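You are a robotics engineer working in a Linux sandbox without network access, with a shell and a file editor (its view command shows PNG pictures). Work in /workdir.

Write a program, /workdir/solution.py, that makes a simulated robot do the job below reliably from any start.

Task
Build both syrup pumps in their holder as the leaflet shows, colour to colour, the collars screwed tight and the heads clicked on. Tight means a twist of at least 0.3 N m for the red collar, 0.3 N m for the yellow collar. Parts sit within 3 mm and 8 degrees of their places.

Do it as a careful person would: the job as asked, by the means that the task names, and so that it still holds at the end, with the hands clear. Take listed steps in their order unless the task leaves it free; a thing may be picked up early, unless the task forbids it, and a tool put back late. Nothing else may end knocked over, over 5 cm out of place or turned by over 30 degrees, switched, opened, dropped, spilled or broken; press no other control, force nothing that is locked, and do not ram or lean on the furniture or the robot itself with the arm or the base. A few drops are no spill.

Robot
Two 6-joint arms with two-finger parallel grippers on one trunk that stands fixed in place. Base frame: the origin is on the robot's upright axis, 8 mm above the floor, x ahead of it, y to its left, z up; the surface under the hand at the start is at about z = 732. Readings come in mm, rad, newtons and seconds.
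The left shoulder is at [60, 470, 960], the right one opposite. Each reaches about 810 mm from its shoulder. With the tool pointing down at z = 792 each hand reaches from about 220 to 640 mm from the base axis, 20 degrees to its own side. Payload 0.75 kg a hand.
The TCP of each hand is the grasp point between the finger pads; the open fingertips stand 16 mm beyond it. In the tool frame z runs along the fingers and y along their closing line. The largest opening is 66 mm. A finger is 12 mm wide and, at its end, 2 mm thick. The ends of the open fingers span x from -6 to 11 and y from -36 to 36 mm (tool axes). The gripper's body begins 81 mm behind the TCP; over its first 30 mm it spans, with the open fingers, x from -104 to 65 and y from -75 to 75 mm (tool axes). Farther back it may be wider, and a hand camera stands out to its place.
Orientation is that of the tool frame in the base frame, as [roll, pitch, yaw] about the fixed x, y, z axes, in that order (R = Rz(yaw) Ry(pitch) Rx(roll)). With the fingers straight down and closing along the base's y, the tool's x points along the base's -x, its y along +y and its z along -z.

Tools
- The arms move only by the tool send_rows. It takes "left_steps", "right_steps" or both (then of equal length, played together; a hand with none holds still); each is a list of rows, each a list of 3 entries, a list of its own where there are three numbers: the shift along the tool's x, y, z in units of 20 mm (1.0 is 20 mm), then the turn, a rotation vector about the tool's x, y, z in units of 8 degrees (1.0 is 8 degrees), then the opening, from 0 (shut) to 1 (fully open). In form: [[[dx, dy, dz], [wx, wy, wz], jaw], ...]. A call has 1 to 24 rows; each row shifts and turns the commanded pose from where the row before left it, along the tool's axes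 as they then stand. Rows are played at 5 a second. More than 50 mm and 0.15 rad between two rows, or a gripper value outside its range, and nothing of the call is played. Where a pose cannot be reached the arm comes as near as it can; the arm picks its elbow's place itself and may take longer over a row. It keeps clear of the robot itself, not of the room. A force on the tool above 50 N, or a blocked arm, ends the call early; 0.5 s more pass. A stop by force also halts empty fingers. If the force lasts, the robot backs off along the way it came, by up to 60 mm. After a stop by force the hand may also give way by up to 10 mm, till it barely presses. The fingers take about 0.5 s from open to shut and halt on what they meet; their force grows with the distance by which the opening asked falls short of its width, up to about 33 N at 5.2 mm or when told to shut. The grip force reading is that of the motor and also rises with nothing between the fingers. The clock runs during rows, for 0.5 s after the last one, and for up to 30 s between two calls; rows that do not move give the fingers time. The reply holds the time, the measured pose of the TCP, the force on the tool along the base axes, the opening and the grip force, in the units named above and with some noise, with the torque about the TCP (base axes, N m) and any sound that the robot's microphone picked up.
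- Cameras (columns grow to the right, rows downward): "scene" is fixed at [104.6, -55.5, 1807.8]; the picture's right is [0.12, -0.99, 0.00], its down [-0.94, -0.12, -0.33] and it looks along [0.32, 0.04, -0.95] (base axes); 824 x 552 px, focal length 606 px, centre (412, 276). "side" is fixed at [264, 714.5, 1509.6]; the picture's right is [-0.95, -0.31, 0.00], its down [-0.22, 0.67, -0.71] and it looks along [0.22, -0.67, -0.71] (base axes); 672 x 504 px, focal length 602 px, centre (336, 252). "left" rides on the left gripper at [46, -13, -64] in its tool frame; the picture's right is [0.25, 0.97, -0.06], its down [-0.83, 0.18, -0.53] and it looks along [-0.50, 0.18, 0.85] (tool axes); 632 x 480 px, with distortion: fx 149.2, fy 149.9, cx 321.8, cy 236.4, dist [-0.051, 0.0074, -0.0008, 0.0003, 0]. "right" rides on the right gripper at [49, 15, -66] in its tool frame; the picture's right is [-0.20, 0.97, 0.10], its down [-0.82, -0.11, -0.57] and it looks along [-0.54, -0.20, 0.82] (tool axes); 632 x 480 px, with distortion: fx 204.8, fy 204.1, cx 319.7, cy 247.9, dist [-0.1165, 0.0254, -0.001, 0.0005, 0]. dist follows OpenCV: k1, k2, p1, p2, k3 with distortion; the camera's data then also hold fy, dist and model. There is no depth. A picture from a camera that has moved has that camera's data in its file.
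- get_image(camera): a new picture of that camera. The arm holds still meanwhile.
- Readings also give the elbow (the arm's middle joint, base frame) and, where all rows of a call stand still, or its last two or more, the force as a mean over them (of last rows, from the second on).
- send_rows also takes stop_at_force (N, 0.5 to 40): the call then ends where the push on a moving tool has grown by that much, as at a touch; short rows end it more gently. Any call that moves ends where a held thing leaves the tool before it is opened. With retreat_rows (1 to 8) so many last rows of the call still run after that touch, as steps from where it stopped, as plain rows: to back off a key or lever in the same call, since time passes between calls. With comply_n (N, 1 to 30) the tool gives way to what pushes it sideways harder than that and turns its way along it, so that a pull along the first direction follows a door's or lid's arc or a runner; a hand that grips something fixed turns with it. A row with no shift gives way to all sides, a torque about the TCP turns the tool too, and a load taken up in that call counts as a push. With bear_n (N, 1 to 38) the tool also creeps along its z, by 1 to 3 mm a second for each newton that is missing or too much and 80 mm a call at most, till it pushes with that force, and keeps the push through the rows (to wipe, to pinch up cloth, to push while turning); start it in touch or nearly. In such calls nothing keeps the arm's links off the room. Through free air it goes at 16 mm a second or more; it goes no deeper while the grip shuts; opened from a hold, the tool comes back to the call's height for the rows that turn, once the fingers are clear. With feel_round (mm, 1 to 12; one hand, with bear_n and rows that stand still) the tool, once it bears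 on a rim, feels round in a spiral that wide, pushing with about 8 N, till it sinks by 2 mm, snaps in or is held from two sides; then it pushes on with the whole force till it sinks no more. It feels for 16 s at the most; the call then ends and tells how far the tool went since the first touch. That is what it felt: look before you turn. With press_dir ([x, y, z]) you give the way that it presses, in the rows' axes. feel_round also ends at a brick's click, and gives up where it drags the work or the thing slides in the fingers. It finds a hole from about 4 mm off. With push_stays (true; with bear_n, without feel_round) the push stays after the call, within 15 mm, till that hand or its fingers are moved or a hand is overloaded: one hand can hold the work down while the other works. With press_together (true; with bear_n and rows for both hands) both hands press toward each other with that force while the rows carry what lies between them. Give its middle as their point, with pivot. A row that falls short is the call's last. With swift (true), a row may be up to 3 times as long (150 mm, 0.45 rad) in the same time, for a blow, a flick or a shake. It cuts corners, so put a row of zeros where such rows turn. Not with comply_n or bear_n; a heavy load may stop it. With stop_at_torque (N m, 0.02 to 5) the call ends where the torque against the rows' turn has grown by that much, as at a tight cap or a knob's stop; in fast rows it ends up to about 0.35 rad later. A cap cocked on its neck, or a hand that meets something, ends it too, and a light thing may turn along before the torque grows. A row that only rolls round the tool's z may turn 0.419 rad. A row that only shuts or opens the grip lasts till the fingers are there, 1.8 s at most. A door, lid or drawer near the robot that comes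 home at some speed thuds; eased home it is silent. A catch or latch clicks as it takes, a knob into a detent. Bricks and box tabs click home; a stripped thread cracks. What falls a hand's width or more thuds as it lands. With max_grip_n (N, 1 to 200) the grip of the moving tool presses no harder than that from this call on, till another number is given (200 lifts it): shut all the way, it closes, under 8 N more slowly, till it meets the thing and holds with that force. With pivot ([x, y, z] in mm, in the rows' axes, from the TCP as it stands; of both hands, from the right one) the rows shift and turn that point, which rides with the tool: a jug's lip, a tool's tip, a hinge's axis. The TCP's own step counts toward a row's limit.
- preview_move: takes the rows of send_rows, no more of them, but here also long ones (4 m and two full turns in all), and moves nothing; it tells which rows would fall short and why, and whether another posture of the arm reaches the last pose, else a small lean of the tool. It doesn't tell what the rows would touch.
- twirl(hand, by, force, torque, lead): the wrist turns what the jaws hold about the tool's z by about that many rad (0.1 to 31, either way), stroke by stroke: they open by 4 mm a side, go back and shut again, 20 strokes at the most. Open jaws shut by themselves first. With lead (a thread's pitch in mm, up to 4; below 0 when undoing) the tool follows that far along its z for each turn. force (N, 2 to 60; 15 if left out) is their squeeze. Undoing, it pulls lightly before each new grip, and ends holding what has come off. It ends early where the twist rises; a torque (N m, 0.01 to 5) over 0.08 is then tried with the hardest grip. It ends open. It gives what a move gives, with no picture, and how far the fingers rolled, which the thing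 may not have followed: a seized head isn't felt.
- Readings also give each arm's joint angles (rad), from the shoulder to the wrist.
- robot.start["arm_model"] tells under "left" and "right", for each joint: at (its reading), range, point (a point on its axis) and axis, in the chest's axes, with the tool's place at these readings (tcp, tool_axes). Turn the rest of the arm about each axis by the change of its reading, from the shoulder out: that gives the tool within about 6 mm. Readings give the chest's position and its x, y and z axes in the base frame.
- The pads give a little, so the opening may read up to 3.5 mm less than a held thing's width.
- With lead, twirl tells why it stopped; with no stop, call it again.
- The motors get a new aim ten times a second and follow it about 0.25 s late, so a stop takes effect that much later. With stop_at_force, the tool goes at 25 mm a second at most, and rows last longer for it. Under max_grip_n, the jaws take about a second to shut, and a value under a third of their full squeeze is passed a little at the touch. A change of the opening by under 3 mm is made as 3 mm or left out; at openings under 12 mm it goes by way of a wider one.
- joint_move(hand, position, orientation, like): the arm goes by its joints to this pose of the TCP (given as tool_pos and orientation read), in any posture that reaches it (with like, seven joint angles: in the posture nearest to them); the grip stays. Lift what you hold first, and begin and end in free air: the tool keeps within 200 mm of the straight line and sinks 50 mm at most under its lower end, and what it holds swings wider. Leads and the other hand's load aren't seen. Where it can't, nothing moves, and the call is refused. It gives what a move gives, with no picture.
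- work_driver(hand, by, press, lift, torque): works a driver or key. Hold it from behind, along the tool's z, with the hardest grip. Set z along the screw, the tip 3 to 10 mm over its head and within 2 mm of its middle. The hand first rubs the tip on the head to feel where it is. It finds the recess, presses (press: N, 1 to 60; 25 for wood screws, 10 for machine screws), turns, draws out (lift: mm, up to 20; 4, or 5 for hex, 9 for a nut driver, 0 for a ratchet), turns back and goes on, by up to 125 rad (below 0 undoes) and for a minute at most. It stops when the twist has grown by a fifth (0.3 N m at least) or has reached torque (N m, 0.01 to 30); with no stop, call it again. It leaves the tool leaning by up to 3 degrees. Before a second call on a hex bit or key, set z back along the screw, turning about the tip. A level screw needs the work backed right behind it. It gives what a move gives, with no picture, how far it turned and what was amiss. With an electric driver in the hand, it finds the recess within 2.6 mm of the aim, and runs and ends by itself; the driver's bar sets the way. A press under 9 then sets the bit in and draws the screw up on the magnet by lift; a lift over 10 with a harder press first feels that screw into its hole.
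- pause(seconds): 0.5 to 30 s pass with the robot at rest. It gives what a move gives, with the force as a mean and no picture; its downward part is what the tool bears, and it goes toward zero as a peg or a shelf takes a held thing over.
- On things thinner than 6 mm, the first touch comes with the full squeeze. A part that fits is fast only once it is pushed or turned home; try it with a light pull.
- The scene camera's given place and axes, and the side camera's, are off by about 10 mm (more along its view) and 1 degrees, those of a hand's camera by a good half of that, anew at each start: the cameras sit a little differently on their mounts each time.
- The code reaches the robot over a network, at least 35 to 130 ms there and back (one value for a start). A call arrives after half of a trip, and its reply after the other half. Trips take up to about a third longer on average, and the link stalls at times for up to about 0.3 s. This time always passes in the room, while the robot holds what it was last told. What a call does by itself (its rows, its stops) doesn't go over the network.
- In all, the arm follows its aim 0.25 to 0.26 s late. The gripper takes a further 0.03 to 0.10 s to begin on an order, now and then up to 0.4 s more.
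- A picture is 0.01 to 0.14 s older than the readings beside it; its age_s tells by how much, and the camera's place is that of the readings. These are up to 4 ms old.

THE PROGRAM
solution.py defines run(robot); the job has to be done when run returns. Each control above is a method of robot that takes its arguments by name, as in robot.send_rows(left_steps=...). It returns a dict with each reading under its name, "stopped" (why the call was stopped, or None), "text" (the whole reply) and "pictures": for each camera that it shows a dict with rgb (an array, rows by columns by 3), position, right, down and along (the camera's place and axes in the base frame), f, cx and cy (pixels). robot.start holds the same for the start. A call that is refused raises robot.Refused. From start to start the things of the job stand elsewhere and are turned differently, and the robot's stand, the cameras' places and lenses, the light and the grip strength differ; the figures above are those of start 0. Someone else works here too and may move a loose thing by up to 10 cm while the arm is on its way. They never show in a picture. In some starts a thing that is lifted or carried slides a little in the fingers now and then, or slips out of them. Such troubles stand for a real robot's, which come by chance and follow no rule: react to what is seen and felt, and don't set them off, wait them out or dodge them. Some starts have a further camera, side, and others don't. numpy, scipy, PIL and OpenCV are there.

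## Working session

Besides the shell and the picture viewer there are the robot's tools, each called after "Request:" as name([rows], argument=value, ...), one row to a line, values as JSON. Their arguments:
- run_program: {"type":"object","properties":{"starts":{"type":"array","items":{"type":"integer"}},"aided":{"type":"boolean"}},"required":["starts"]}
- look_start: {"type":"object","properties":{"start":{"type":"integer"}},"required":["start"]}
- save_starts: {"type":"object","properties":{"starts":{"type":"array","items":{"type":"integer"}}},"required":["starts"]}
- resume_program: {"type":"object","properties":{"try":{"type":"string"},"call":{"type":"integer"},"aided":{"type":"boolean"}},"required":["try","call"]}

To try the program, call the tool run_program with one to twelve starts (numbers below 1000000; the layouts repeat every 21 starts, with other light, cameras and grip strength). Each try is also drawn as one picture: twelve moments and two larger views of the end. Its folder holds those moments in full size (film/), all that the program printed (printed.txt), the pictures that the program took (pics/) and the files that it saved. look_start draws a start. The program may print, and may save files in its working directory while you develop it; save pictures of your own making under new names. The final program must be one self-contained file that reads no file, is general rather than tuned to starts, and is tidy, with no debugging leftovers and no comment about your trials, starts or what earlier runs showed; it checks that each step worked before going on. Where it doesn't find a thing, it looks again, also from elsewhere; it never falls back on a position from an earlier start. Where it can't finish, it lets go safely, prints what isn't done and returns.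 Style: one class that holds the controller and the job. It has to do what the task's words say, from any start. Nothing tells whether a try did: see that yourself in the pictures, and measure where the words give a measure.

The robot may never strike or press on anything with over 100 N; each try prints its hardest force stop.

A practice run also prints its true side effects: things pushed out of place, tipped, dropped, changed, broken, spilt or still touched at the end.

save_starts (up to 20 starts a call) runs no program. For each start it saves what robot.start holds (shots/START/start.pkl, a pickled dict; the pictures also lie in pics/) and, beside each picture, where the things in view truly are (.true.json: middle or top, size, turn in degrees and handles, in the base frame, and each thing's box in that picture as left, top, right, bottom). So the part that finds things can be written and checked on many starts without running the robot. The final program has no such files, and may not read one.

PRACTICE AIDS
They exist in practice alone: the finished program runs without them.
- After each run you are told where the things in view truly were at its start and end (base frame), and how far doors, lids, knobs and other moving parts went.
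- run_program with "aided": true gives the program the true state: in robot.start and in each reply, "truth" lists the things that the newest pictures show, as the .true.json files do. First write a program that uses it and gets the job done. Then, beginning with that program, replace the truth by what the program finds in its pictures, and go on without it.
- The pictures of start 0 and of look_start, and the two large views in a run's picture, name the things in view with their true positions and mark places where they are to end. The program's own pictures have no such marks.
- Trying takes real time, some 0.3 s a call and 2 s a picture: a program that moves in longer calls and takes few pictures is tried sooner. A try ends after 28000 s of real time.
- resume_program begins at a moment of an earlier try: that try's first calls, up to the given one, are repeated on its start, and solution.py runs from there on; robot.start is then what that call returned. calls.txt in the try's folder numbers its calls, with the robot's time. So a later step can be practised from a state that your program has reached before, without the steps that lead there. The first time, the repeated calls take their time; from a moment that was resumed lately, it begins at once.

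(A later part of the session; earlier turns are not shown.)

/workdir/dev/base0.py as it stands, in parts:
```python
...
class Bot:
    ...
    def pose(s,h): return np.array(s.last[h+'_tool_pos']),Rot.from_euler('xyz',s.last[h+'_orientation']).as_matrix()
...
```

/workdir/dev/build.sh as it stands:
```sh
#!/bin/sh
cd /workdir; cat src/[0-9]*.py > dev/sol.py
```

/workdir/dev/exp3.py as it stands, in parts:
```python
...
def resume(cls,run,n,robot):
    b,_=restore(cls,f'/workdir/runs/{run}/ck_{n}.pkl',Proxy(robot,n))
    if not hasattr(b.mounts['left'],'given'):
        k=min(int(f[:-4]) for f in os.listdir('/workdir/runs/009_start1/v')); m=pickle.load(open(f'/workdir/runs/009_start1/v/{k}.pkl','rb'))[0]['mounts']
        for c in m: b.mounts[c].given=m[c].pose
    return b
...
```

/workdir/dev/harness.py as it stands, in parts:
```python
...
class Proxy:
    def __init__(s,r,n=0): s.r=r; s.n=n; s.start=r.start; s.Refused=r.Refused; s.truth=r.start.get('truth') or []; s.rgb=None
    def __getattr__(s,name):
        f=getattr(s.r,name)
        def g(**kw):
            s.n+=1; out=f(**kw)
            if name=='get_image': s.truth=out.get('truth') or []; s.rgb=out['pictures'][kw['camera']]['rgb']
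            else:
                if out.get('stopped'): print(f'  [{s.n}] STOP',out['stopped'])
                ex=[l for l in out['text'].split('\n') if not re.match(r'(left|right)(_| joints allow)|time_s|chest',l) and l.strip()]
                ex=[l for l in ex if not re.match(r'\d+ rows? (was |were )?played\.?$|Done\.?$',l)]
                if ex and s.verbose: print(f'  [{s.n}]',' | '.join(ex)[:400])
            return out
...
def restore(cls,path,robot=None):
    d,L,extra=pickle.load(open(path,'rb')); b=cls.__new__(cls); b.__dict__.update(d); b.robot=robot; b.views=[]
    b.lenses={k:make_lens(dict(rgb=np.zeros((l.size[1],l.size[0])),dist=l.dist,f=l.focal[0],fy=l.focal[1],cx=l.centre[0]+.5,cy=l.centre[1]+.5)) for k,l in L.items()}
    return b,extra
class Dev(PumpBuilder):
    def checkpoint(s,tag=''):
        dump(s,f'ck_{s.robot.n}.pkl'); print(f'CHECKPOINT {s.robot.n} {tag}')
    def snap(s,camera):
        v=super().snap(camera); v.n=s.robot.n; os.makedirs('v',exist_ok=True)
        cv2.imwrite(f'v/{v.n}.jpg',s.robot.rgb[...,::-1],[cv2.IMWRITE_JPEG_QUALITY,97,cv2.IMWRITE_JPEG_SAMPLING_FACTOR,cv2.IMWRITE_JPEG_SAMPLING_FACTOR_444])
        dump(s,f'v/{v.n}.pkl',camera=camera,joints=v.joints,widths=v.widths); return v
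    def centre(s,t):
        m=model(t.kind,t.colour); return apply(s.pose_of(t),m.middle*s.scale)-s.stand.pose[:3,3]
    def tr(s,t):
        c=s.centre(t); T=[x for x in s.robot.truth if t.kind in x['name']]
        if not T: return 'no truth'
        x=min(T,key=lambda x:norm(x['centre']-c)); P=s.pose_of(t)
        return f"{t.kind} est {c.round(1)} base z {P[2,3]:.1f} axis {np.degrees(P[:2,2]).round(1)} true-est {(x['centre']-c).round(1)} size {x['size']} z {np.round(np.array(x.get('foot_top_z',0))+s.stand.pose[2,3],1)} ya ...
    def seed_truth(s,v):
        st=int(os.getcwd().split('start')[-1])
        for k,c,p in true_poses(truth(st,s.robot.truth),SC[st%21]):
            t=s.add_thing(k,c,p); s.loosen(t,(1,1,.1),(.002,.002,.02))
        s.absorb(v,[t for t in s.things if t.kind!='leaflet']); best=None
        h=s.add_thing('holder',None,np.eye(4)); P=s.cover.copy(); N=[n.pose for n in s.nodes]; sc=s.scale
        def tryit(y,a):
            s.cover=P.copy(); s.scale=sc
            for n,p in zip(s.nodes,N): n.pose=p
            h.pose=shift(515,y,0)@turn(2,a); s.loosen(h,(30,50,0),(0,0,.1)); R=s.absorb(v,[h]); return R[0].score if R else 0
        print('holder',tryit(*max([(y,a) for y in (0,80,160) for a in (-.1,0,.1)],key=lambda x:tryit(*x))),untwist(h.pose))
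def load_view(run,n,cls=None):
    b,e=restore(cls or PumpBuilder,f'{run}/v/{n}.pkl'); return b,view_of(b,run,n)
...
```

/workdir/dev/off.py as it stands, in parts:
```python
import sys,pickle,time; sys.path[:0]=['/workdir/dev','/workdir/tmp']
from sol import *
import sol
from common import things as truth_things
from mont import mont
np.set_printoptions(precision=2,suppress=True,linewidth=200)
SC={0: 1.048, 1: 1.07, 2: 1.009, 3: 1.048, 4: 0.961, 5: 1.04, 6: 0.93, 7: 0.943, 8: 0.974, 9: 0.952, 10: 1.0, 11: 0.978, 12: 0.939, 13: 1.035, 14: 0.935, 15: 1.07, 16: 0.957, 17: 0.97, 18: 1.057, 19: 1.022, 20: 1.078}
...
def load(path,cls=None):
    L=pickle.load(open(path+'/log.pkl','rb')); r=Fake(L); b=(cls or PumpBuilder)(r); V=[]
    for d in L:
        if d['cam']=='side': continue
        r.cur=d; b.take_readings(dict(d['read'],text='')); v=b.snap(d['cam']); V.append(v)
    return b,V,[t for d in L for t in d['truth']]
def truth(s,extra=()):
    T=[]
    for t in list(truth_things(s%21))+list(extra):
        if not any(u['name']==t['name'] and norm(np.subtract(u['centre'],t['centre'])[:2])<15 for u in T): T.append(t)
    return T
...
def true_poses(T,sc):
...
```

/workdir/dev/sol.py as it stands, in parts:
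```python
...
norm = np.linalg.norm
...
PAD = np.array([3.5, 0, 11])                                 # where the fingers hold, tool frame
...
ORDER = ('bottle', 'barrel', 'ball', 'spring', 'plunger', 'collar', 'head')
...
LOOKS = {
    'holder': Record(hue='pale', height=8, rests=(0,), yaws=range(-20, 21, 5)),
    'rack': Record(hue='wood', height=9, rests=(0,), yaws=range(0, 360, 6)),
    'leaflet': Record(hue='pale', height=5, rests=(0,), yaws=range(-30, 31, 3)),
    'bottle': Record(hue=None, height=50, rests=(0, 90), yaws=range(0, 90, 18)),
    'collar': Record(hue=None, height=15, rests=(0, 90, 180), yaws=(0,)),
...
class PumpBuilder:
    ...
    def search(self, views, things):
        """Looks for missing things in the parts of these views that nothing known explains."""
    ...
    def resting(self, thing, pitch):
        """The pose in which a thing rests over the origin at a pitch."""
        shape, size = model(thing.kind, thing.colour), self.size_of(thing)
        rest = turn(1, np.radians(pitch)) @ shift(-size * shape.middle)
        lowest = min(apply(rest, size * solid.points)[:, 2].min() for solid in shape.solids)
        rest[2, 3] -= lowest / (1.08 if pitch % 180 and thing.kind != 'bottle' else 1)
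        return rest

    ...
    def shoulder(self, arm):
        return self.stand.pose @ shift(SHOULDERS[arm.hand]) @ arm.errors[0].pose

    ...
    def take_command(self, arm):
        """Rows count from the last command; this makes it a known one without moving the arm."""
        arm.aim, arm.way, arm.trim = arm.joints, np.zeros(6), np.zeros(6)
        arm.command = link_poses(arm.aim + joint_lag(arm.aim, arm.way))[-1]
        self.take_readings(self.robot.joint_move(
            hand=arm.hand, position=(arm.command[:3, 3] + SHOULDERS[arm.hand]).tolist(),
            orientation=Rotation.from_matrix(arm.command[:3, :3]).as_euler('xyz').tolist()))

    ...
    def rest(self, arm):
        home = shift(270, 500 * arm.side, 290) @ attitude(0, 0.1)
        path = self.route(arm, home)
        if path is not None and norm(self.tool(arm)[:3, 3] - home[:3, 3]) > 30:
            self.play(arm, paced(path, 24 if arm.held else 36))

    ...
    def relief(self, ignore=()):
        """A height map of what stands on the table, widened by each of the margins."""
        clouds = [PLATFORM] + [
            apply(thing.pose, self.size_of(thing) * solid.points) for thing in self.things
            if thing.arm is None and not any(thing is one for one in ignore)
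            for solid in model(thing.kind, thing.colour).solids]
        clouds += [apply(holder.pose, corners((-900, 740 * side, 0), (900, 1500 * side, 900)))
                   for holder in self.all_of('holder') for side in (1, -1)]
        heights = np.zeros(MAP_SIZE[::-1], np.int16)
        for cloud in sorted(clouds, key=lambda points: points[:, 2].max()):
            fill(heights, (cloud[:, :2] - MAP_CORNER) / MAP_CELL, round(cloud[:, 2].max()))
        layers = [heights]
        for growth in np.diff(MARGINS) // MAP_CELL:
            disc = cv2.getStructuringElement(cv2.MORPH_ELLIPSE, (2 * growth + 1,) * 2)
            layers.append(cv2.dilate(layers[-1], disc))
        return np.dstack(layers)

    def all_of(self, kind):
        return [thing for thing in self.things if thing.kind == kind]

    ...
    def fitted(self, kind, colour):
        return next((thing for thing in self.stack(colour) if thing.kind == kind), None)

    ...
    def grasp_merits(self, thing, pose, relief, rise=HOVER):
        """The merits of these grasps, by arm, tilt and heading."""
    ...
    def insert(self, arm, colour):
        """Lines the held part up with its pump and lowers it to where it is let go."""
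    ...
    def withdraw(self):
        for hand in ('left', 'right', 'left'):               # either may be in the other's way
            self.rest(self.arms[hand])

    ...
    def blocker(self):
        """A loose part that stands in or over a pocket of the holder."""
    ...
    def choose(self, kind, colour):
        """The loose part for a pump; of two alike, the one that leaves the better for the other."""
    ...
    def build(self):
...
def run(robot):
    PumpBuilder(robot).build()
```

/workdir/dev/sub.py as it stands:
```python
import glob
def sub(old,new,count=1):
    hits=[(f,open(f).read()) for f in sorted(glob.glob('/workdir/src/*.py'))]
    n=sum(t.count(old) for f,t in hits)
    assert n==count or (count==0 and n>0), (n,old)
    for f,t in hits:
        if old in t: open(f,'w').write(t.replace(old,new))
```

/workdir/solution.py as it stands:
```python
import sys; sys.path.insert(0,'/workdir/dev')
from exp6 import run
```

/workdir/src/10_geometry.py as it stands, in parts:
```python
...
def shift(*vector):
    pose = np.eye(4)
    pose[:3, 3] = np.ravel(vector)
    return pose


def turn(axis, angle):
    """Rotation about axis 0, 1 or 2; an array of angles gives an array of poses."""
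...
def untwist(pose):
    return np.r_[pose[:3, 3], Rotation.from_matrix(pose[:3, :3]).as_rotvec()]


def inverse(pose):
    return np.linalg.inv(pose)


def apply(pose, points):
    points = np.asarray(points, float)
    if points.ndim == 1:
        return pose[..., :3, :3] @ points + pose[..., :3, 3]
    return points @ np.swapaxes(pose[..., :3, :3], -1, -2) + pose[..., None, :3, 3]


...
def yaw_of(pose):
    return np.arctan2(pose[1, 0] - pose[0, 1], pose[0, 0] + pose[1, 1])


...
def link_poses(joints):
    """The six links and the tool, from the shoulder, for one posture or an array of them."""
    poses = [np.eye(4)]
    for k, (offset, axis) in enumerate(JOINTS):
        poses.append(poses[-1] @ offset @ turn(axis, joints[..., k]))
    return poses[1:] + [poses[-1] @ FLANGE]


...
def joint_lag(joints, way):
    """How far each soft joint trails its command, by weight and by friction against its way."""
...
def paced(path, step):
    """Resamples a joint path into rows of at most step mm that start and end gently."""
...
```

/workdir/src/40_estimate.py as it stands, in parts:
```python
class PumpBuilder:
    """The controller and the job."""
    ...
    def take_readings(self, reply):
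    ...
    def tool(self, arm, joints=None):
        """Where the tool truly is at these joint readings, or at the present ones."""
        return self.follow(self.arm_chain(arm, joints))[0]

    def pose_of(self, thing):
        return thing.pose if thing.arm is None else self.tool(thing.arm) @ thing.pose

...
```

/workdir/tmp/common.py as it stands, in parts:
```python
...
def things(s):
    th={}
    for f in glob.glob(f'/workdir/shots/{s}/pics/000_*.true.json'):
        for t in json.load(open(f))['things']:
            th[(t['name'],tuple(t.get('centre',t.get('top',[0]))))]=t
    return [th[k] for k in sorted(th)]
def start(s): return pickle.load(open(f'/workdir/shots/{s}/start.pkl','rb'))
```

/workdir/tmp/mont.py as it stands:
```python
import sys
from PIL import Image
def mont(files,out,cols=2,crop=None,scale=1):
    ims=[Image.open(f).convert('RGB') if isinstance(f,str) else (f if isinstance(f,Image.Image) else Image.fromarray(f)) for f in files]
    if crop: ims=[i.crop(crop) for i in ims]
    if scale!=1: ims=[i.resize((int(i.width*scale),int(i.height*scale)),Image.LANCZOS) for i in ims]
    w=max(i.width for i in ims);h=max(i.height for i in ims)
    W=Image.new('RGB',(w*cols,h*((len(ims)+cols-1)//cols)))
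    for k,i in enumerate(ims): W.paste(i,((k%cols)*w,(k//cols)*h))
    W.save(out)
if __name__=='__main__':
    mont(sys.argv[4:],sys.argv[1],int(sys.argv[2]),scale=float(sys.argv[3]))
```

```bash
cd /workdir && df -h . | tail -1; du -sh runs; python - <<'E'
import sys; sys.path.insert(0,'/workdir/dev')
from sub import sub
sub("not any(thing is one for one in ignore)","thing not in ignore")
t=open('dev/harness.py').read()
a=t.index("    def seed_truth"); b=t.index("def load_view")
t=t[:a]+t[b:]
a=t.index("    def tr(s,t)"); b=t.index("def load_view")
t=t[:a]+'''    def err(s,t):
        c=s.centre(t); T=[x for x in s.robot.truth if t.kind in x['name']]
        return (min(T,key=lambda x:norm(x['centre']-c)),c) if T else (None,c)
    def tr(s,t):
        x,c=s.err(t); P=s.pose_of(t)
        out=f"{t.kind} at {P[:3,3].round(1)} ax {np.degrees(np.arcsin(P[:2,2])).round(1)}"+(f' yaw {np.degrees(yaw_of(P)):.0f}' if t.kind in('head','bottle') else '')
        return out+(f" ERR {(x['centre']-c).round(1)}"+(f" tyaw {x['yaw']}" if t.kind in('head','bottle') else '') if x else '')
    def say(s,*a): print(f'[{s.robot.n} {s.reply["time_s"]:.0f}s]',*a)
    def look(s,t,*arms):
        s.tries=[]; before=t.pose; r=super().look(t,*arms); d=untwist(inverse(before)@t.pose)
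        s.say(f'  look{len(arms)} {r:.2f}',np.round(s.tries,2).tolist(),s.tr(t),f'moved {norm(d[:3]):.1f} {np.degrees(norm(d[3:])):.1f}'); return r
    tries=[]
    def confirm(s,*a):
        r=super().confirm(*a); s.tries.append(r); return r
    def find(s,t,V):
        s.tries=[]; r=super().find(t,V)
        if len(V)>1: s.robot.truth=list(s.robot.known); s.say(f'find {r:.2f}',s.tr(t) if r else t.kind+' MISSING')
        return r
    def plan(s,t,c,direct=True):
        t0=time.time(); r=super().plan(t,c,direct); s.say('plan',t.kind,c,f'{r[0]:.1f}',r[1].hand,f'tilt {np.degrees(np.arccos(-r[2][2,2])):.0f}',None if r[3] is None else untwist(r[3]),f'{time.time()-t0:.1f}s'); return r
    def set_jaws(s,a,o,**k):
        super().set_jaws(a,o,**k)
        if o==0: s.say('  grip',a.width,s.reply[a.hand+'_grasp_force'])
    def settle(s,a,T,point=PAD,tolerance=.6):
        n=s.robot.n; e0=apply(s.tool(a),point)-apply(T,point); super().settle(a,T,point,tolerance); s.say('  settle',e0.round(1),'->',(apply(s.tool(a),point)-apply(T,point)).round(1),s.robot.n-n)
    trace=None
    def play(s,a,path,**k):
        try: super().play(a,path,**k)
        finally:
            if s.trace is not None: s.trace.append((s.tool(a)[2,3],a.force[2]))
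    def lower(s,a,end,*x,**k):
        s.trace=[]; r=super().lower(a,end,*x,**k); s.say('  lower',*[f'{z-end[2,3]:.1f}/{f:.0f}N' for z,f in s.trace],'xy',(s.tool(a)-end)[:2,3].round(1)); s.trace=None; return r
    def press(s,a,*x):
        s.trace=[]; z0=s.tool(a)[2,3]; r=super().press(a,*x); s.say('  press',*[f'{z-z0:.1f}/{f:.0f}N' for z,f in s.trace]); s.trace=None; return r
    def stroke(s,a,c,T,span,tw):
        n=len(tw); r=super().stroke(a,c,T,span,tw); s.say('  stroke',a.hand,f'{np.degrees(r):.0f}',*[int(100*x) for x in tw[n:]],'w',a.width,'off',(s.tool(a)-s.tool(a,a.aim))[:3,3].round(1)); return r
    def vantage(s,a,*x):
        r=super().vantage(a,*x)
        if not r: s.say('  no vantage',a.hand)
        return r
    resumed=False
    def survey(s):
        if not s.resumed: super().survey(); s.say('scale',round(s.scale,3),s.all_of('holder')[0].colour)
    def fit(s,k,c):
        if s.fitted(k,c): return
        s.checkpoint(f'{k} {c}'); super().fit(k,c)
def main(robot,cls=Dev):
    import resource
    out=sys.stdout; sys.stdout=open('log.txt','w',buffering=1); st=os.getcwd().split('start')[-1]
    try:
        if robot.start['time_s']>1:
            path=json.load(open('/workdir/dev/resume.json'))[st]; b,_=restore(cls,path,Proxy(robot,int(path.split('_')[-1][:-4]))); b.resumed=True; b.take_readings(robot.start)
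        else: b=cls(Proxy(robot))
        b.build()
    except Exception: traceback.print_exc(file=sys.stdout)
    u=resource.getrusage(0); print('END cpu',round(u.ru_utime),'MB',u.ru_maxrss//1000); sys.stdout=out
'''+t[b:]
t=t.replace("s.rgb=None\n","s.rgb=None; s.known=[]\n")
t=t.replace("s.rgb=out['pictures'][kw['camera']]['rgb']\n","s.rgb=out['pictures'][kw['camera']]['rgb']; s.known=s.truth+s.known[:150]\n")
t=t.replace("print(f'CHECKPOINT {s.robot.n} {tag}')","s.say('CHECKPOINT',tag)")
open('dev/harness.py','w').write(t)
open('solution.py','w').write("import sys\nsys.path.insert(0,'/workdir/dev')\nfrom harness import main\ndef run(robot):\n    main(robot)\n")
E
sh dev/build.sh
cat > tmp/t7.py <<'E'
import sys; sys.path.insert(0,'/workdir/dev')
from off import *
class R:
    def __init__(s,n): s.start=pickle.load(open(f'shots/{n}/start.pkl','rb'))
for n in map(int,sys.argv[1:]):
    r=R(n); b=PumpBuilder(r); b.scale=SC[n]; r.get_image=lambda camera: r.start
    v=b.snap('scene'); h=b.missing[0]; b.search([v],[h])
    if h in b.missing: b.missing.remove(h); b.things.append(h); L=[p for k,c,p in true_poses(truth(n),1) if k=='leaflet']; h.pose=shift(515,L[0][1,3] if L else 60,0); print('guess',end=' ')
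    b.scale=SC[n]; T=truth(n)
    for x,(k,c,p) in zip(T,true_poses(T,SC[n])):
        t=next((t for t in b.missing if t.kind==k and t.colour==c),None)
        if t is None: continue
        b.missing.remove(t); b.things.append(t); t.pose=p
        if k in('spring','plunger') and x['size'][2]<22: t.pose=p@turn(2,np.pi/2)@b.resting(t,LOOKS[k].rests[1])
    t0=time.time(); out=[]; bl=b.blocker()
    for k in ORDER:
        try: first=b.choose(k,'red') if not [t for t in b.missing if t.kind==k] else None
        except IndexError: continue
        for t in b.all_of(k):
            c='red' if t is first else t.colour or 'yellow'; m,a,tool,stop=b.plan(t,c); out.append(f"{k[:3]}{m:.0f}{a.hand[0]}{np.degrees(np.arccos(-tool[2,2])):.0f}"+('' if stop is None else f'S{stop[2,2]:.0f}')+'L'*int(t.pose[2,2]<.5))
    print(n,h.pose[:2,3].round(),bl and bl.kind,*out,f'{time.time()-t0:.0f}s')
E
export OPENBLAS_NUM_THREADS=1; python tmp/t7.py 0 1 2 3 4 5 6 7 8 9 10 > tmp/o1.txt 2>&1 & python tmp/t7.py 11 12 13 14 15 16 17 18 19 20 > tmp/o2.txt 2>&1; wait; cat tmp/o1.txt tmp/o2.txt
```

```text
/dev/vda        252G  2.6G   79G   4% /
856M	runs
0 [514. -40.] barrel bot-1r15 bot-2l30 bar-1r15 bar-3l45 bal-2l23 bal-1r15 spr-1r23 spr-2l30 plu-1r15 plu-21l15S1 col-infl180 col-1r15 hea-5r38 hea-7l8S1 3s
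1 [513. -43.] None bot-1r15 bot-2l30 bar-2l30 bar-1r15 bal-1r15 bal-2l30 spr-2l30 spr-5l45 plu-1r15 plu-2l30 col-3l38 col-2r30 hea-3r38 hea-1r15 2s
2 [504.  13.] None bot-2r23 bot-1l15 bar-1l15 bar-1r23 bal-4l30 spr-1r23 spr-3l38 plu-1l15 plu-2r30 col-1l15 col-1r23 hea-9r30S1 hea-2r23 2s
3 [515.  10.] None bot-1r23 bot-1l15 bar-1r23 bar-1l15 bal-1r23 spr-2r23 spr-1l15 plu-1l15 plu-3r23 col-infl180 col-2r23 hea-2l23 hea-3l38 2s
4 [495.  84.] None bot-3r30 bot-1l0 bar-1l8 bar-2r30 bal-1l0 bal-3r30 spr-1l0 spr-2r30 plu-1l0 plu-1l23 col-2l30 col-2r30 hea-1l8 hea-2l23 2s
5 [556.  60.] None bot-3r38 bot-1l15 bar-3r45 bar-5l53 bal-infl180 bal-3l45 spr-3r38 spr-1l15 plu-2r38 plu-1l23 col-1l15 col-3r37 hea-2l23 hea-3r38 2s
6 [451.  13.] collar bot-1r15 bot-1l8 bar-1r15 bar-1l8 bal-1l8 bal-3r30 spr-1r15 spr-1l15 plu-1l8 plu-1r15 col-3l23 col-1r15 hea-2l15 hea-10l38S1 3s
7 [504.  71.] plunger bot-2r30 bot-1l8 bar-1l8 bar-1l23 bal-1l8 bal-3r30 spr-2r30 spr-1l15 plu-1l8 plu-3l23 col-1l8 col-2r30 hea-2l8 hea-5l23 2s
8 [511.  70.] None bot-2r30 bot-1l8 bar-1l8 bar-2r30 bal-1l8 bal-2r38 spr-1l8 spr-infl180 plu-2r30 plu-1l23 col-1l8 col-2r30 hea-7r8S1 hea-infl180 3s
9 [499.  92.] plunger bot-3l38 bot-2l30 bar-1l8 bar-2l30 bal-1l8 bal-4r30 spr-3r30 spr-1l15 plu-12l8 plu-2r30 col-1l0 col-1l15 hea-2l15 hea-3r38 2s
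10 [501.  24.] None bot-1r23 bot-1l15 bar-2l38 bar-3r45 bal-2r15 spr-1l15 spr-1r23 plu-1r23 plu-1l23 col-1l15 col-1r23 hea-2l23 hea-3r23 1s
11 [523. 204.] None bot-1l8 bot-1l0 bar-1l8 bar-1l0 bal-1l0 bal-3l30 spr-1l15 spr-1l23 plu-2l30 plu-1l0 col-infl180 col-7r0S1 hea-1l8 hea-2l8 2s
12 [516.  50.] None bot-2r30 bot-1l15 bar-1l15 bar-2r38 bal-1l15 bal-2r30 spr-2r30 spr-2l30 plu-2r30 plu-1l15 col-1l8 col-2r30 hea-1l15 hea-4r30 2s
13 [489. -11.] barrel bot-5l38 bot-2r38 bar-1r15 bar-2l30 bal-1l15 bal-1r15 spr-2l15 spr-1r15 plu-1r15 plu-1l15 col-1l23 col-1r8 hea-3r38 hea-3l38 2s
14 [509. 108.] None bot-3r38 bot-1l0 bar-1l0 bar-3r38 bal-2l15 bal-1l8 spr-2l23 spr-1l15 plu-1l15 plu-1l0 col-1l8 col-3r38 hea-1l0 hea-2l23 2s
15 [505.  -6.] None bot-1r15 bot-1l23 bar-2l23 bar-1r15 bal-1l15 bal-1r15 spr-2l23 spr-1r15 plu-2r15 plu-2l23 col-2l30 col-2r23 hea-infl180 hea-2r15 2s
16 [494.  23.] barrel bot-2r23 bot-1l15 bar-1l15 bar-1r23 bal-1l15 bal-3r15 spr-1l15 spr-6l45 plu-1l15 plu-1r23 col-1l15 col-2r23 hea-1l23 hea-2r23 2s
17 [487.  93.] None bot-2r30 bot-1l0 bar-1l0 bar-2r30 bal-3r30 bal-1l15 spr-1l0 spr-2r30 plu-1l0 plu-2r30 col-1l0 col-2r30 hea-14r45S1 hea-4r38 2s
18 [530.  41.] None bot-3r38 bot-1l15 bar-1l15 bar-2r30 bal-2r30 bal-1l15 spr-2r30 spr-1l15 plu-2r30 plu-1l15 col-infl180 col-2r30 hea-10l23S1 hea-9l15S1 3s
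19 [519. -75.] plunger bot-2r30 bot-3l30 bar-2l30 bar-1r23 bal-1r8 bal-2l30 spr-2r23 spr-1r8 plu-3l30 plu-2r15 col-2l30 col-1r8 hea-infl180 hea-infl180 3s
20 [549.   3.] None bot-2r23 bot-2l38 bar-2l23 bar-2r30 bal-3l23 bal-2r30 spr-2r23 spr-2l23 plu-2r30 plu-3l45 col-1l23 col-2r38 hea-3l23 hea-2r30 2s
```

```bash
cd /workdir && python - <<'E'
t=open('tmp/t7.py').read()
t=t.replace("    print(n,h.pose[:2,3]","""            if m<-6:
                P=b.grasp_merits(t,t.pose,b.relief([t])); F=b.grasp_merits(t,t.pose,b.relief(b.things)); L=b.grasp_merits(t,t.pose,b.relief([t]+b.all_of('leaflet')))
                print('   ',n,k,c,t.pose[:3,3].round(),round(np.degrees(yaw_of(t.pose))),'dist',[round(norm((t.pose-b.shoulder(a))[:2,3])) for a in b.arms.values()],'pick',P.max((1,2)),'free',F.max((1,2)),'noleaf',L.max((1,2)),'holder',h.pose[:2,3].round(), [x['size'] for x in T if k in x['name']])
    if 0: print(n,h.pose[:2,3]""")
open('tmp/t8.py','w').write(t)
E
export OPENBLAS_NUM_THREADS=1; python tmp/t8.py 0 2 3 5 6 8 9 > tmp/o1.txt 2>&1 & python tmp/t8.py 11 15 17 18 19 > tmp/o2.txt 2>&1; wait; cat tmp/o1.txt tmp/o2.txt; python -c "
import pickle; d=pickle.load(open('shots/0/start.pkl','rb')); m=d['arm_model']['left']; print([j['range'] for j in m['joints']] if 'joints' in m else m)"
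```

```text
    0 plunger red [516.  41.   0.] 22 dist [626, 685] pick [-13.28   -inf] free [-0.62 -1.17] noleaf [-13.28   -inf] holder [514. -40.] [[18.0, 18.0, 55.0], [18.0, 18.0, 55.0]]
    0 collar red [639. -48.   0.] -132 dist [777, 716] pick [-inf -inf] free [-inf -inf] noleaf [-inf -inf] holder [514. -40.] [[43.0, 43.0, 29.0], [43.0, 43.0, 29.0]]
    0 head yellow [580. 313.   0.] 177 dist [543, 940] pick [-0.39  -inf] free [-0.39  -inf] noleaf [-0.39  -inf] holder [514. -40.] [[29.0, 58.0, 23.0], [29.0, 58.0, 23.0]]
    2 head red [573. -41.   0.] -120 dist [724, 669] pick [ -inf -1.76] free [ -inf -0.85] noleaf [ -inf -1.76] holder [504.  13.] [[28.0, 56.0, 22.0], [28.0, 56.0, 22.0]]
    3 collar red [609. -19.   0.] 32 dist [735, 710] pick [-inf -inf] free [-inf -inf] noleaf [-inf -inf] holder [515.  10.] [[43.0, 43.0, 29.0], [43.0, 43.0, 29.0]]
    5 ball red [ 712. -169.   20.] -108 dist [913, 718] pick [-inf -inf] free [-inf -inf] noleaf [-inf -inf] holder [556.  60.] [[13.0, 13.0, 13.0], [13.0, 13.0, 13.0]]
    6 head yellow [597.  25.   0.] 112 dist [698, 730] pick [-1.46  -inf] free [-1.33  -inf] noleaf [-1.46  -inf] holder [451.  13.] [[26.0, 51.0, 21.0], [26.0, 51.0, 21.0]]
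    8 spring yellow [637. -14.   0.] 143 dist [753, 735] pick [-inf -inf] free [-inf -inf] noleaf [-inf -inf] holder [511.  70.] [[17.0, 16.0, 29.0], [17.0, 16.0, 29.0]]
    8 head red [ 331. -376.    0.] -92 dist [888, 286] pick [ -inf -0.43] free [ -inf -0.43] noleaf [ -inf -0.43] holder [511.  70.] [[27.0, 53.0, 21.0], [27.0, 53.0, 21.0]]
    8 head yellow [770. 409.   0.] 94 dist [713, 1130] pick [-inf -inf] free [-inf -inf] noleaf [-inf -inf] holder [511.  70.] [[27.0, 53.0, 21.0], [27.0, 53.0, 21.0]]
    9 plunger red [512. 121.   0.] -119 dist [571, 744] pick [-12.08   -inf] free [-0.41  -inf] noleaf [-12.08   -inf] holder [499.  92.] [[16.0, 16.0, 49.0], [16.0, 16.0, 49.0]]
    11 collar red [626. -11.   0.] -133 dist [743, 729] pick [-inf -inf] free [-inf -inf] noleaf [-inf -inf] holder [523. 204.] [[40.0, 40.0, 27.0], [40.0, 40.0, 27.0]]
    11 collar yellow [ 406. -188.    0.] 132 dist [743, 446] pick [ -inf -0.44] free [ -inf -0.39] noleaf [ -inf -0.44] holder [523. 204.] [[40.0, 40.0, 27.0], [40.0, 40.0, 27.0]]
    15 head red [631.  65.   0.] 28 dist [700, 782] pick [-inf -inf] free [-2.52  -inf] noleaf [-inf -inf] holder [505.  -6.] [[30.0, 59.0, 24.0], [30.0, 59.0, 24.0]]
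    17 head red [583. -10.   0.] 168 dist [710, 696] pick [-14.3   -5.71] free [-2.19 -1.94] noleaf [-14.3   -5.71] holder [487.  93.] [[27.0, 53.0, 21.0], [27.0, 53.0, 21.0]]
    18 collar red [606. -16.   0.] 31 dist [731, 710] pick [-inf -inf] free [-inf -inf] noleaf [-inf -inf] holder [530.  41.] [[43.0, 43.0, 30.0], [43.0, 43.0, 30.0]]
    18 head red [470.  88.   0.] -69 dist [561, 692] pick [-2.77  -inf] free [-0.41 -1.83] noleaf [-2.77  -inf] holder [530.  41.] [[30.0, 58.0, 23.0], [30.0, 58.0, 23.0]]
    18 head yellow [256. 275.   0.] 89 dist [276, 771] pick [-1.16  -inf] free [-0.75  -inf] noleaf [-1.16  -inf] holder [530.  41.] [[30.0, 58.0, 23.0], [30.0, 58.0, 23.0]]
    19 head red [637.  41.   0.] -171 dist [719, 771] pick [-inf -inf] free [-inf -inf] noleaf [-inf -inf] holder [519. -75.] [[29.0, 56.0, 22.0], [29.0, 56.0, 22.0]]
    19 head yellow [631. -61.   0.] 76 dist [780, 703] pick [-inf -inf] free [-inf -2.1] noleaf [-inf -inf] holder [519. -75.] [[29.0, 56.0, 22.0], [29.0, 56.0, 22.0]]
{'at': [1.06256, 0.33196, 0.0, 1.08018, 0.00297, 1.74481, 1.05767], 'range': [[-3.05433, 3.05433], [-1.81514, 1.22173], [0.0, 0.0], [0.03491, 3.10669], [-3.05433, 3.05433], [-1.8326, 2.19911], [-3.05433, 3.05433]], 'point': [[60.0, 470.0, -48.0], [60.0, 470.0, 0.0], [60.0, 470.0, 0.0], [135.0, 335.4, 264.2], [231.1, 162.9, 295.8], [279.1, 76.6, 311.6], [278.0, 77.9, 206.9]], 'axis': [[0.0, 0.0, -1.0], [0.8736, 0.4866, 0.0], [0.0, 0.0, 0.0], [0.8736, 0.4866, 0.0], [-0.4805, 0.8627, -0.1579], [0.8739, 0.4862, -0.003], [0.0101, -0.0121, 0.9999]], 'slides': [False, False, False, False, False, False, False], 'tcp': [277.2, 79.0, 111.9], 'tool_axes': [[-0.9999, 0.0046, 0.0094], [0.0047, 0.9999, 0.012], [-0.0093, 0.0121, -0.9999]]}
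```

```bash
cd /workdir && cat tmp/common.py; python - <<'E'
import sys; sys.path.insert(0,'/workdir/dev')
from off import *
for n in range(21):
    out=[]
    for m in (n,n+21):
        if m>39: continue
        for t in truth_things(m):
            c=np.array(t['centre'][:2]); d=min(norm(c-(60,470)),norm(c-(60,-470)))
            if d>690 and t['name'].split()[-1] in ORDER: out.append(f"{m}:{t['name']}{c.astype(int).tolist()} {d:.0f}")
    if out: print(*out,sep='; ')
E
```

```text
import json,pickle,numpy as np,glob
def things(s):
    th={}
    for f in glob.glob(f'/workdir/shots/{s}/pics/000_*.true.json'):
        for t in json.load(open(f))['things']:
            th[(t['name'],tuple(t.get('centre',t.get('top',[0]))))]=t
    return [th[k] for k in sorted(th)]
def start(s): return pickle.load(open(f'/workdir/shots/{s}/start.pkl','rb'))
0:pump barrel[659, 68] 721; 0:red collar[639, -48] 716; 21:pump barrel[659, 68] 721; 21:red collar[639, -48] 716
1:pump spring[632, 40] 716; 22:pump spring[632, 40] 716
2:pump spring[695, 183] 697; 23:pump spring[695, 183] 697
3:red collar[609, -19] 710; 24:red collar[609, -19] 710
5:pump barrel[651, -77] 710; 5:pump barrel[727, 142] 743; 5:valve ball[712, -169] 718; 5:valve ball[729, 255] 703; 26:pump barrel[651, -77] 710; 26:pump barrel[727, 142] 743; 26:valve ball[712, -169] 718
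6:yellow pump head[602, 13] 709; 27:yellow pump head[602, 13] 709
8:pump spring[637, -14] 735; 8:yellow pump head[771, 396] 715; 29:pump spring[637, -14] 735; 29:yellow pump head[771, 396] 715
10:pump barrel[660, -90] 710; 31:pump barrel[660, -90] 710
11:red collar[626, -11] 729; 32:red collar[626, -11] 729
15:red pump head[618, 58] 694; 36:red pump head[618, 58] 694
16:pump spring[601, 21] 703; 37:pump spring[601, 21] 703
17:red pump head[596, -13] 704; 38:red pump head[596, -14] 704
18:mango bottle[709, -188] 708; 18:red collar[606, -16] 710; 39:mango bottle[709, -188] 708; 39:red collar[606, -16] 710
19:red pump head[651, 43] 729; 19:yellow pump head[628, -74] 692
20:pump plunger[752, 316] 709
```

```bash
cd /workdir && cat > dev/exp7.py <<'E'
from harness import *
def run(robot):
    sys.stdout=open('log.txt','w',buffering=1)
    b=Dev(Proxy(robot))
    np.set_printoptions(precision=3,suppress=True)
    for a in b.arms.values(): b.take_command(a)
    b.withdraw()
    for a in b.arms.values():
        q=np.array([-1.1*a.side,1.05,.42,0,.3,0])
        b.play(a,paced(np.linspace(a.aim,q,30),36))
        for k,(s2,w) in enumerate([(1.15,.25),(1.19,.2),(1.21,.15),(1.22,.15),(1.235,.15),(1.26,.15)]):
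            q=q.copy(); q[1]=s2; q[2]=.40; q[4]=w; b.play(a,paced([a.aim,q],10)); print(a.hand,s2,(q+joint_lag(q,a.way))[1].round(3),a.joints,a.force,round(b.tool(a)[2,3]))
        q=q.copy(); q[1]=.9; b.play(a,paced([a.aim,q],20)); b.rest(a)
    sys.stdout=sys.__stdout__
E
cp solution.py dev/stub.py; printf "import sys\nsys.path.insert(0,'/workdir/dev')\nfrom exp7 import run\n" > solution.py
python - <<'E'
import sys; sys.path.insert(0,'/workdir/dev')
from off import *
print(link_poses(np.array([-1.1,1.26,.4,0,.15,0]))[-1][:3,3]+[60,470,222])
E
```

```text
[ 421.36 -239.99  183.01]
```

Request:
run_program(starts=[2,4,7], aided=true)

```text
start 2: the program ran to its end; ended at 66 s after 26 calls; force stops 0; side effects: none; picture: runs/017_start2/film.png
truly, at the start (base frame, mm): strawberry bottle middle [628.0, 373.0, 779.0], turned -38.0 degrees; pump barrel middle [503.0, 412.0, 781.0], turned 11.0 degrees; valve ball middle [508.0, 133.0, 757.0], turned -78.0 degrees; pump spring middle [695.0, 183.0, 746.0], turned 70.0 degrees; pump plunger middle [348.0, 352.0, 758.0], turned -30.0 degrees; mango bottle middle [316.0, -262.0, 779.0], turned -70.0 degrees; pump barrel middle [572.0, -288.0, 791.0], turned 84.0 degrees; pump spring middle [578.0, -146.0, 746.0], turned 29.0 degrees; pump plunger middle [631.0, -150.0, 758.0], turned -130.0 degrees; red collar middle [287.0, 203.0, 745.0], turned -140.0 degrees; red pump head middle [580.0, -29.0, 742.0], turned 150.0 degrees; yellow collar middle [374.0, 17.0, 745.0], turned 37.0 degrees; yellow pump head middle [444.0, -164.0, 742.0], turned 50.0 degrees; drying rack middle [490.0, 217.0, 748.0], turned -78.0 degrees
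truly, at the end (base frame, mm): strawberry bottle middle [628.0, 373.0, 779.0], turned -38.0 degrees; pump barrel middle [503.0, 412.0, 781.0], turned 11.0 degrees; valve ball middle [508.0, 133.0, 757.0], turned -78.0 degrees; pump spring middle [695.0, 183.0, 746.0], turned 70.0 degrees; pump plunger middle [348.0, 352.0, 758.0], turned -30.0 degrees; mango bottle middle [316.0, -262.0, 779.0], turned -70.0 degrees; pump barrel middle [572.0, -288.0, 791.0], turned 84.0 degrees; pump spring middle [578.0, -146.0, 746.0], turned 29.0 degrees; pump plunger middle [631.0, -150.0, 758.0], turned -130.0 degrees; red collar middle [287.0, 203.0, 745.0], turned -140.0 degrees; red pump head middle [580.0, -29.0, 742.0], turned 150.0 degrees; yellow collar middle [374.0, 17.0, 745.0], turned 37.0 degrees; yellow pump head middle [444.0, -164.0, 742.0], turned 50.0 degrees

start 4: the program ran to its end; ended at 65 s after 26 calls; force stops 0; side effects: none; picture: runs/017_start4/film.png
truly, at the start (base frame, mm): strawberry bottle middle [310.0, 298.0, 779.0], turned 16.0 degrees; pump barrel middle [390.0, 170.0, 781.0], turned -108.0 degrees; valve ball middle [457.0, 285.0, 758.0], turned -83.0 degrees; pump spring middle [575.0, 332.0, 748.0], turned 48.0 degrees; pump plunger middle [438.0, 307.0, 769.0], turned 14.0 degrees; mango bottle middle [353.0, -298.0, 779.0], turned -103.0 degrees; pump barrel middle [679.0, -257.0, 781.0], turned 79.0 degrees; valve ball middle [515.0, -136.0, 758.0], turned -74.0 degrees; pump spring middle [657.0, -158.0, 748.0], turned -37.0 degrees; pump plunger middle [557.0, 102.0, 759.0], turned -114.0 degrees; red collar middle [414.0, -99.0, 747.0], turned 7.0 degrees; red pump head middle [318.0, 18.0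, 745.0], turned -179.0 degrees; yellow collar middle [620.0, -105.0, 747.0], turned -94.0 degrees; yellow pump head middle [327.0, 430.0, 745.0], turned 33.0 degrees; drying rack middle [447.0, 365.0, 750.0], turned -83.0 degrees; drying rack middle [538.0, -214.0, 750.0], turned -74.0 degrees
truly, at the end (base frame, mm): strawberry bottle middle [310.0, 298.0, 779.0], turned 16.0 degrees; pump barrel middle [390.0, 170.0, 781.0], turned -108.0 degrees; pump spring middle [575.0, 332.0, 748.0], turned 48.0 degrees; pump plunger middle [438.0, 307.0, 769.0], turned 14.0 degrees; mango bottle middle [353.0, -298.0, 779.0], turned -103.0 degrees; pump barrel middle [679.0, -257.0, 781.0], turned 79.0 degrees; valve ball middle [515.0, -136.0, 758.0], turned -74.0 degrees; pump spring middle [657.0, -158.0, 748.0], turned -37.0 degrees; pump plunger middle [557.0, 102.0, 759.0], turned -114.0 degrees; red collar middle [414.0, -99.0, 747.0], turned 7.0 degrees; red pump head middle [318.0, 18.0, 745.0], turned -179.0 degrees; yellow collar middle [620.0, -105.0, 747.0], turned -94.0 degrees; yellow pump head middle [327.0, 430.0, 745.0], turned 33.0 degrees; drying rack middle [447.0, 365.0, 750.0], turned -83.0 degrees

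start 7: the program ran to its end; ended at 66 s after 26 calls; force stops 0; side effects: none; picture: runs/017_start7/film.png
truly, at the start (base frame, mm): strawberry bottle middle [324.0, 260.0, 784.0], turned -90.0 degrees; pump barrel middle [663.0, 456.0, 786.0], turned 86.0 degrees; valve ball middle [509.0, 282.0, 764.0], turned -67.0 degrees; pump spring middle [576.0, 131.0, 754.0], turned -10.0 degrees; pump plunger middle [287.0, 502.0, 764.0], turned 24.0 degrees; mango bottle middle [453.0, -130.0, 784.0], turned 47.0 degrees; pump barrel middle [372.0, 86.0, 786.0], turned -161.0 degrees; valve ball middle [571.0, -94.0, 764.0], turned -78.0 degrees; pump spring middle [563.0, -304.0, 754.0], turned -175.0 degrees; pump plunger middle [482.0, 32.0, 768.0], turned 99.0 degrees; red collar middle [361.0, 365.0, 753.0], turned -70.0 degrees; red pump head middle [363.0, 187.0, 750.0], turned 0.0 degrees; yellow collar middle [362.0, -317.0, 753.0], turned -115.0 degrees; yellow pump head middle [329.0, 13.0, 750.0], turned 116.0 degrees; drying rack middle [477.0, 356.0, 756.0], turned -67.0 degrees; drying rack middle [588.0, -172.0, 756.0], turned -78.0 degrees
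truly, at the end (base frame, mm): strawberry bottle middle [324.0, 260.0, 784.0], turned -90.0 degrees; pump barrel middle [663.0, 456.0, 786.0], turned 86.0 degrees; valve ball middle [509.0, 282.0, 764.0], turned -67.0 degrees; pump spring middle [576.0, 131.0, 754.0], turned -10.0 degrees; pump plunger middle [287.0, 502.0, 764.0], turned 24.0 degrees; mango bottle middle [453.0, -130.0, 784.0], turned 47.0 degrees; pump barrel middle [372.0, 86.0, 786.0], turned -161.0 degrees; valve ball middle [571.0, -94.0, 764.0], turned -78.0 degrees; pump spring middle [563.0, -304.0, 754.0], turned -175.0 degrees; pump plunger middle [482.0, 32.0, 768.0], turned 99.0 degrees; red collar middle [361.0, 365.0, 753.0], turned -70.0 degrees; red pump head middle [363.0, 187.0, 750.0], turned 0.0 degrees; yellow collar middle [362.0, -317.0, 753.0], turned -115.0 degrees; yellow pump head middle [329.0, 13.0, 750.0], turned 116.0 degrees; drying rack middle [477.0, 356.0, 756.0], turned -67.0 degrees
```

```bash
cd /workdir && cat runs/017*/log.txt | cut -c1-200
```

```text
left 1.15 1.137 [-1.1    1.143  0.407 -0.001  0.245  0.001] [-3.9  7.8  0.7] 254
left 1.19 1.177 [-1.1    1.183  0.401  0.006  0.195 -0.004] [-0.1  0.7  1.4] 236
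left 1.21 1.197 [-1.101  1.209  0.393  0.017  0.153 -0.016] [-1.2  4.8  1.8] 227
left 1.22 1.207 [-1.1    1.213  0.396  0.037  0.142 -0.037] [0.1 0.4 2.9] 224
left 1.235 1.222 [-1.101  1.23   0.394  0.043  0.143 -0.045] [-2.6  5.8  1.2] 211
left 1.26 1.247 [-1.101  1.225  0.454 -0.017  0.112  0.017] [ 1.  -0.3  1.9] 192
right 1.15 1.137 [ 1.101  1.151  0.39  -0.028  0.248  0.024] [2.  1.9 2.5] 256
right 1.19 1.177 [ 1.101  1.185  0.4   -0.002  0.194  0.002] [1.7 5.  2.3] 234
right 1.21 1.197 [ 1.1    1.209  0.391 -0.019  0.154  0.016] [1.3 2.2 1.3] 227
right 1.22 1.207 [ 1.1    1.215  0.4   -0.04   0.142  0.038] [2.2 4.7 1.2] 220
right 1.235 1.222 [ 1.1    1.216  0.406  0.011  0.144 -0.011] [ -9.3 -16.1   2.8] 216
right 1.26 1.247 [ 1.1    1.227  0.454 -0.031  0.115  0.035] [1.2 4.4 0.9] 189
left 1.15 1.137 [-1.103  1.155  0.381 -0.01   0.256  0.01 ] [-6.3 10.6  0. ] 255
left 1.19 1.177 [-1.102  1.19   0.389 -0.013  0.206  0.013] [-2.7  4.7  1.5] 233
left 1.21 1.197 [-1.102  1.202  0.4    0.001  0.147 -0.001] [-1.1  4.4  2.3] 230
left 1.22 1.207 [-1.102  1.214  0.405  0.008  0.143 -0.006] [-1.4  4.   2. ] 218
left 1.235 1.222 [-1.103  1.225  0.407 -0.007  0.136  0.007] [ 0.  -1.   1.7] 210
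left 1.26 1.247 [-1.102  1.231  0.449 -0.02   0.119  0.022] [ 1.9 -2.9  0.4] 188
right 1.15 1.137 [ 1.102  1.139  0.415  0.017  0.237 -0.017] [-4.8 -6.9  1.8] 255
right 1.19 1.177 [ 1.102  1.194  0.379  0.019  0.214 -0.019] [-7.  -9.7  1.2] 234
right 1.21 1.197 [ 1.103  1.194  0.409 -0.017  0.146  0.019] [-0.6  0.4  2.1] 232
right 1.22 1.207 [ 1.102  1.218  0.398 -0.031  0.149  0.03 ] [ -4.7 -10.4   1.7] 218
right 1.235 1.222 [ 1.103  1.222  0.415 -0.045  0.132  0.045] [0.3 2.  1.5] 210
right 1.26 1.247 [ 1.103  1.227  0.45  -0.04   0.117  0.037] [1.  1.8 3.1] 191
left 1.15 1.137 [-1.101  1.145  0.405 -0.007  0.246  0.009] [-6.4 12.1  0.3] 254
left 1.19 1.177 [-1.101  1.184  0.398 -0.003  0.202  0.007] [-2.7  6.2  2.3] 234
left 1.21 1.197 [-1.101  1.21   0.382 -0.003  0.157  0.005] [ 0.  -2.1  2.6] 230
left 1.22 1.207 [-1.101  1.229  0.373 -0.006  0.158  0.006] [-5.5  8.6  1.9] 220
left 1.235 1.222 [-1.101  1.234  0.393 -0.009  0.149  0.007] [-5.4  9.6  0.7] 208
left 1.26 1.247 [-1.101  1.226  0.449  0.012  0.114 -0.012] [-0.1  0.2  2.9] 193
right 1.15 1.137 [ 1.101  1.145  0.407 -0.014  0.246  0.009] [ -5.1 -11.4   0.7] 252
right 1.19 1.177 [ 1.103  1.189  0.385 -0.029  0.202  0.027] [1.3 2.  2.5] 236
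right 1.21 1.197 [ 1.103  1.198  0.417 -0.015  0.135  0.015] [1.  1.5 1.5] 227
right 1.22 1.207 [ 1.103  1.227  0.383 -0.011  0.149  0.011] [ -4.3 -11.4   1.4] 218
right 1.235 1.222 [ 1.103  1.239  0.403 -0.004  0.14   0.004] [1.7 3.4 0.1] 201
right 1.26 1.247 [ 1.103  1.241  0.449 -0.004  0.119  0.004] [ 0.4  1.2 -0.8] 180
```

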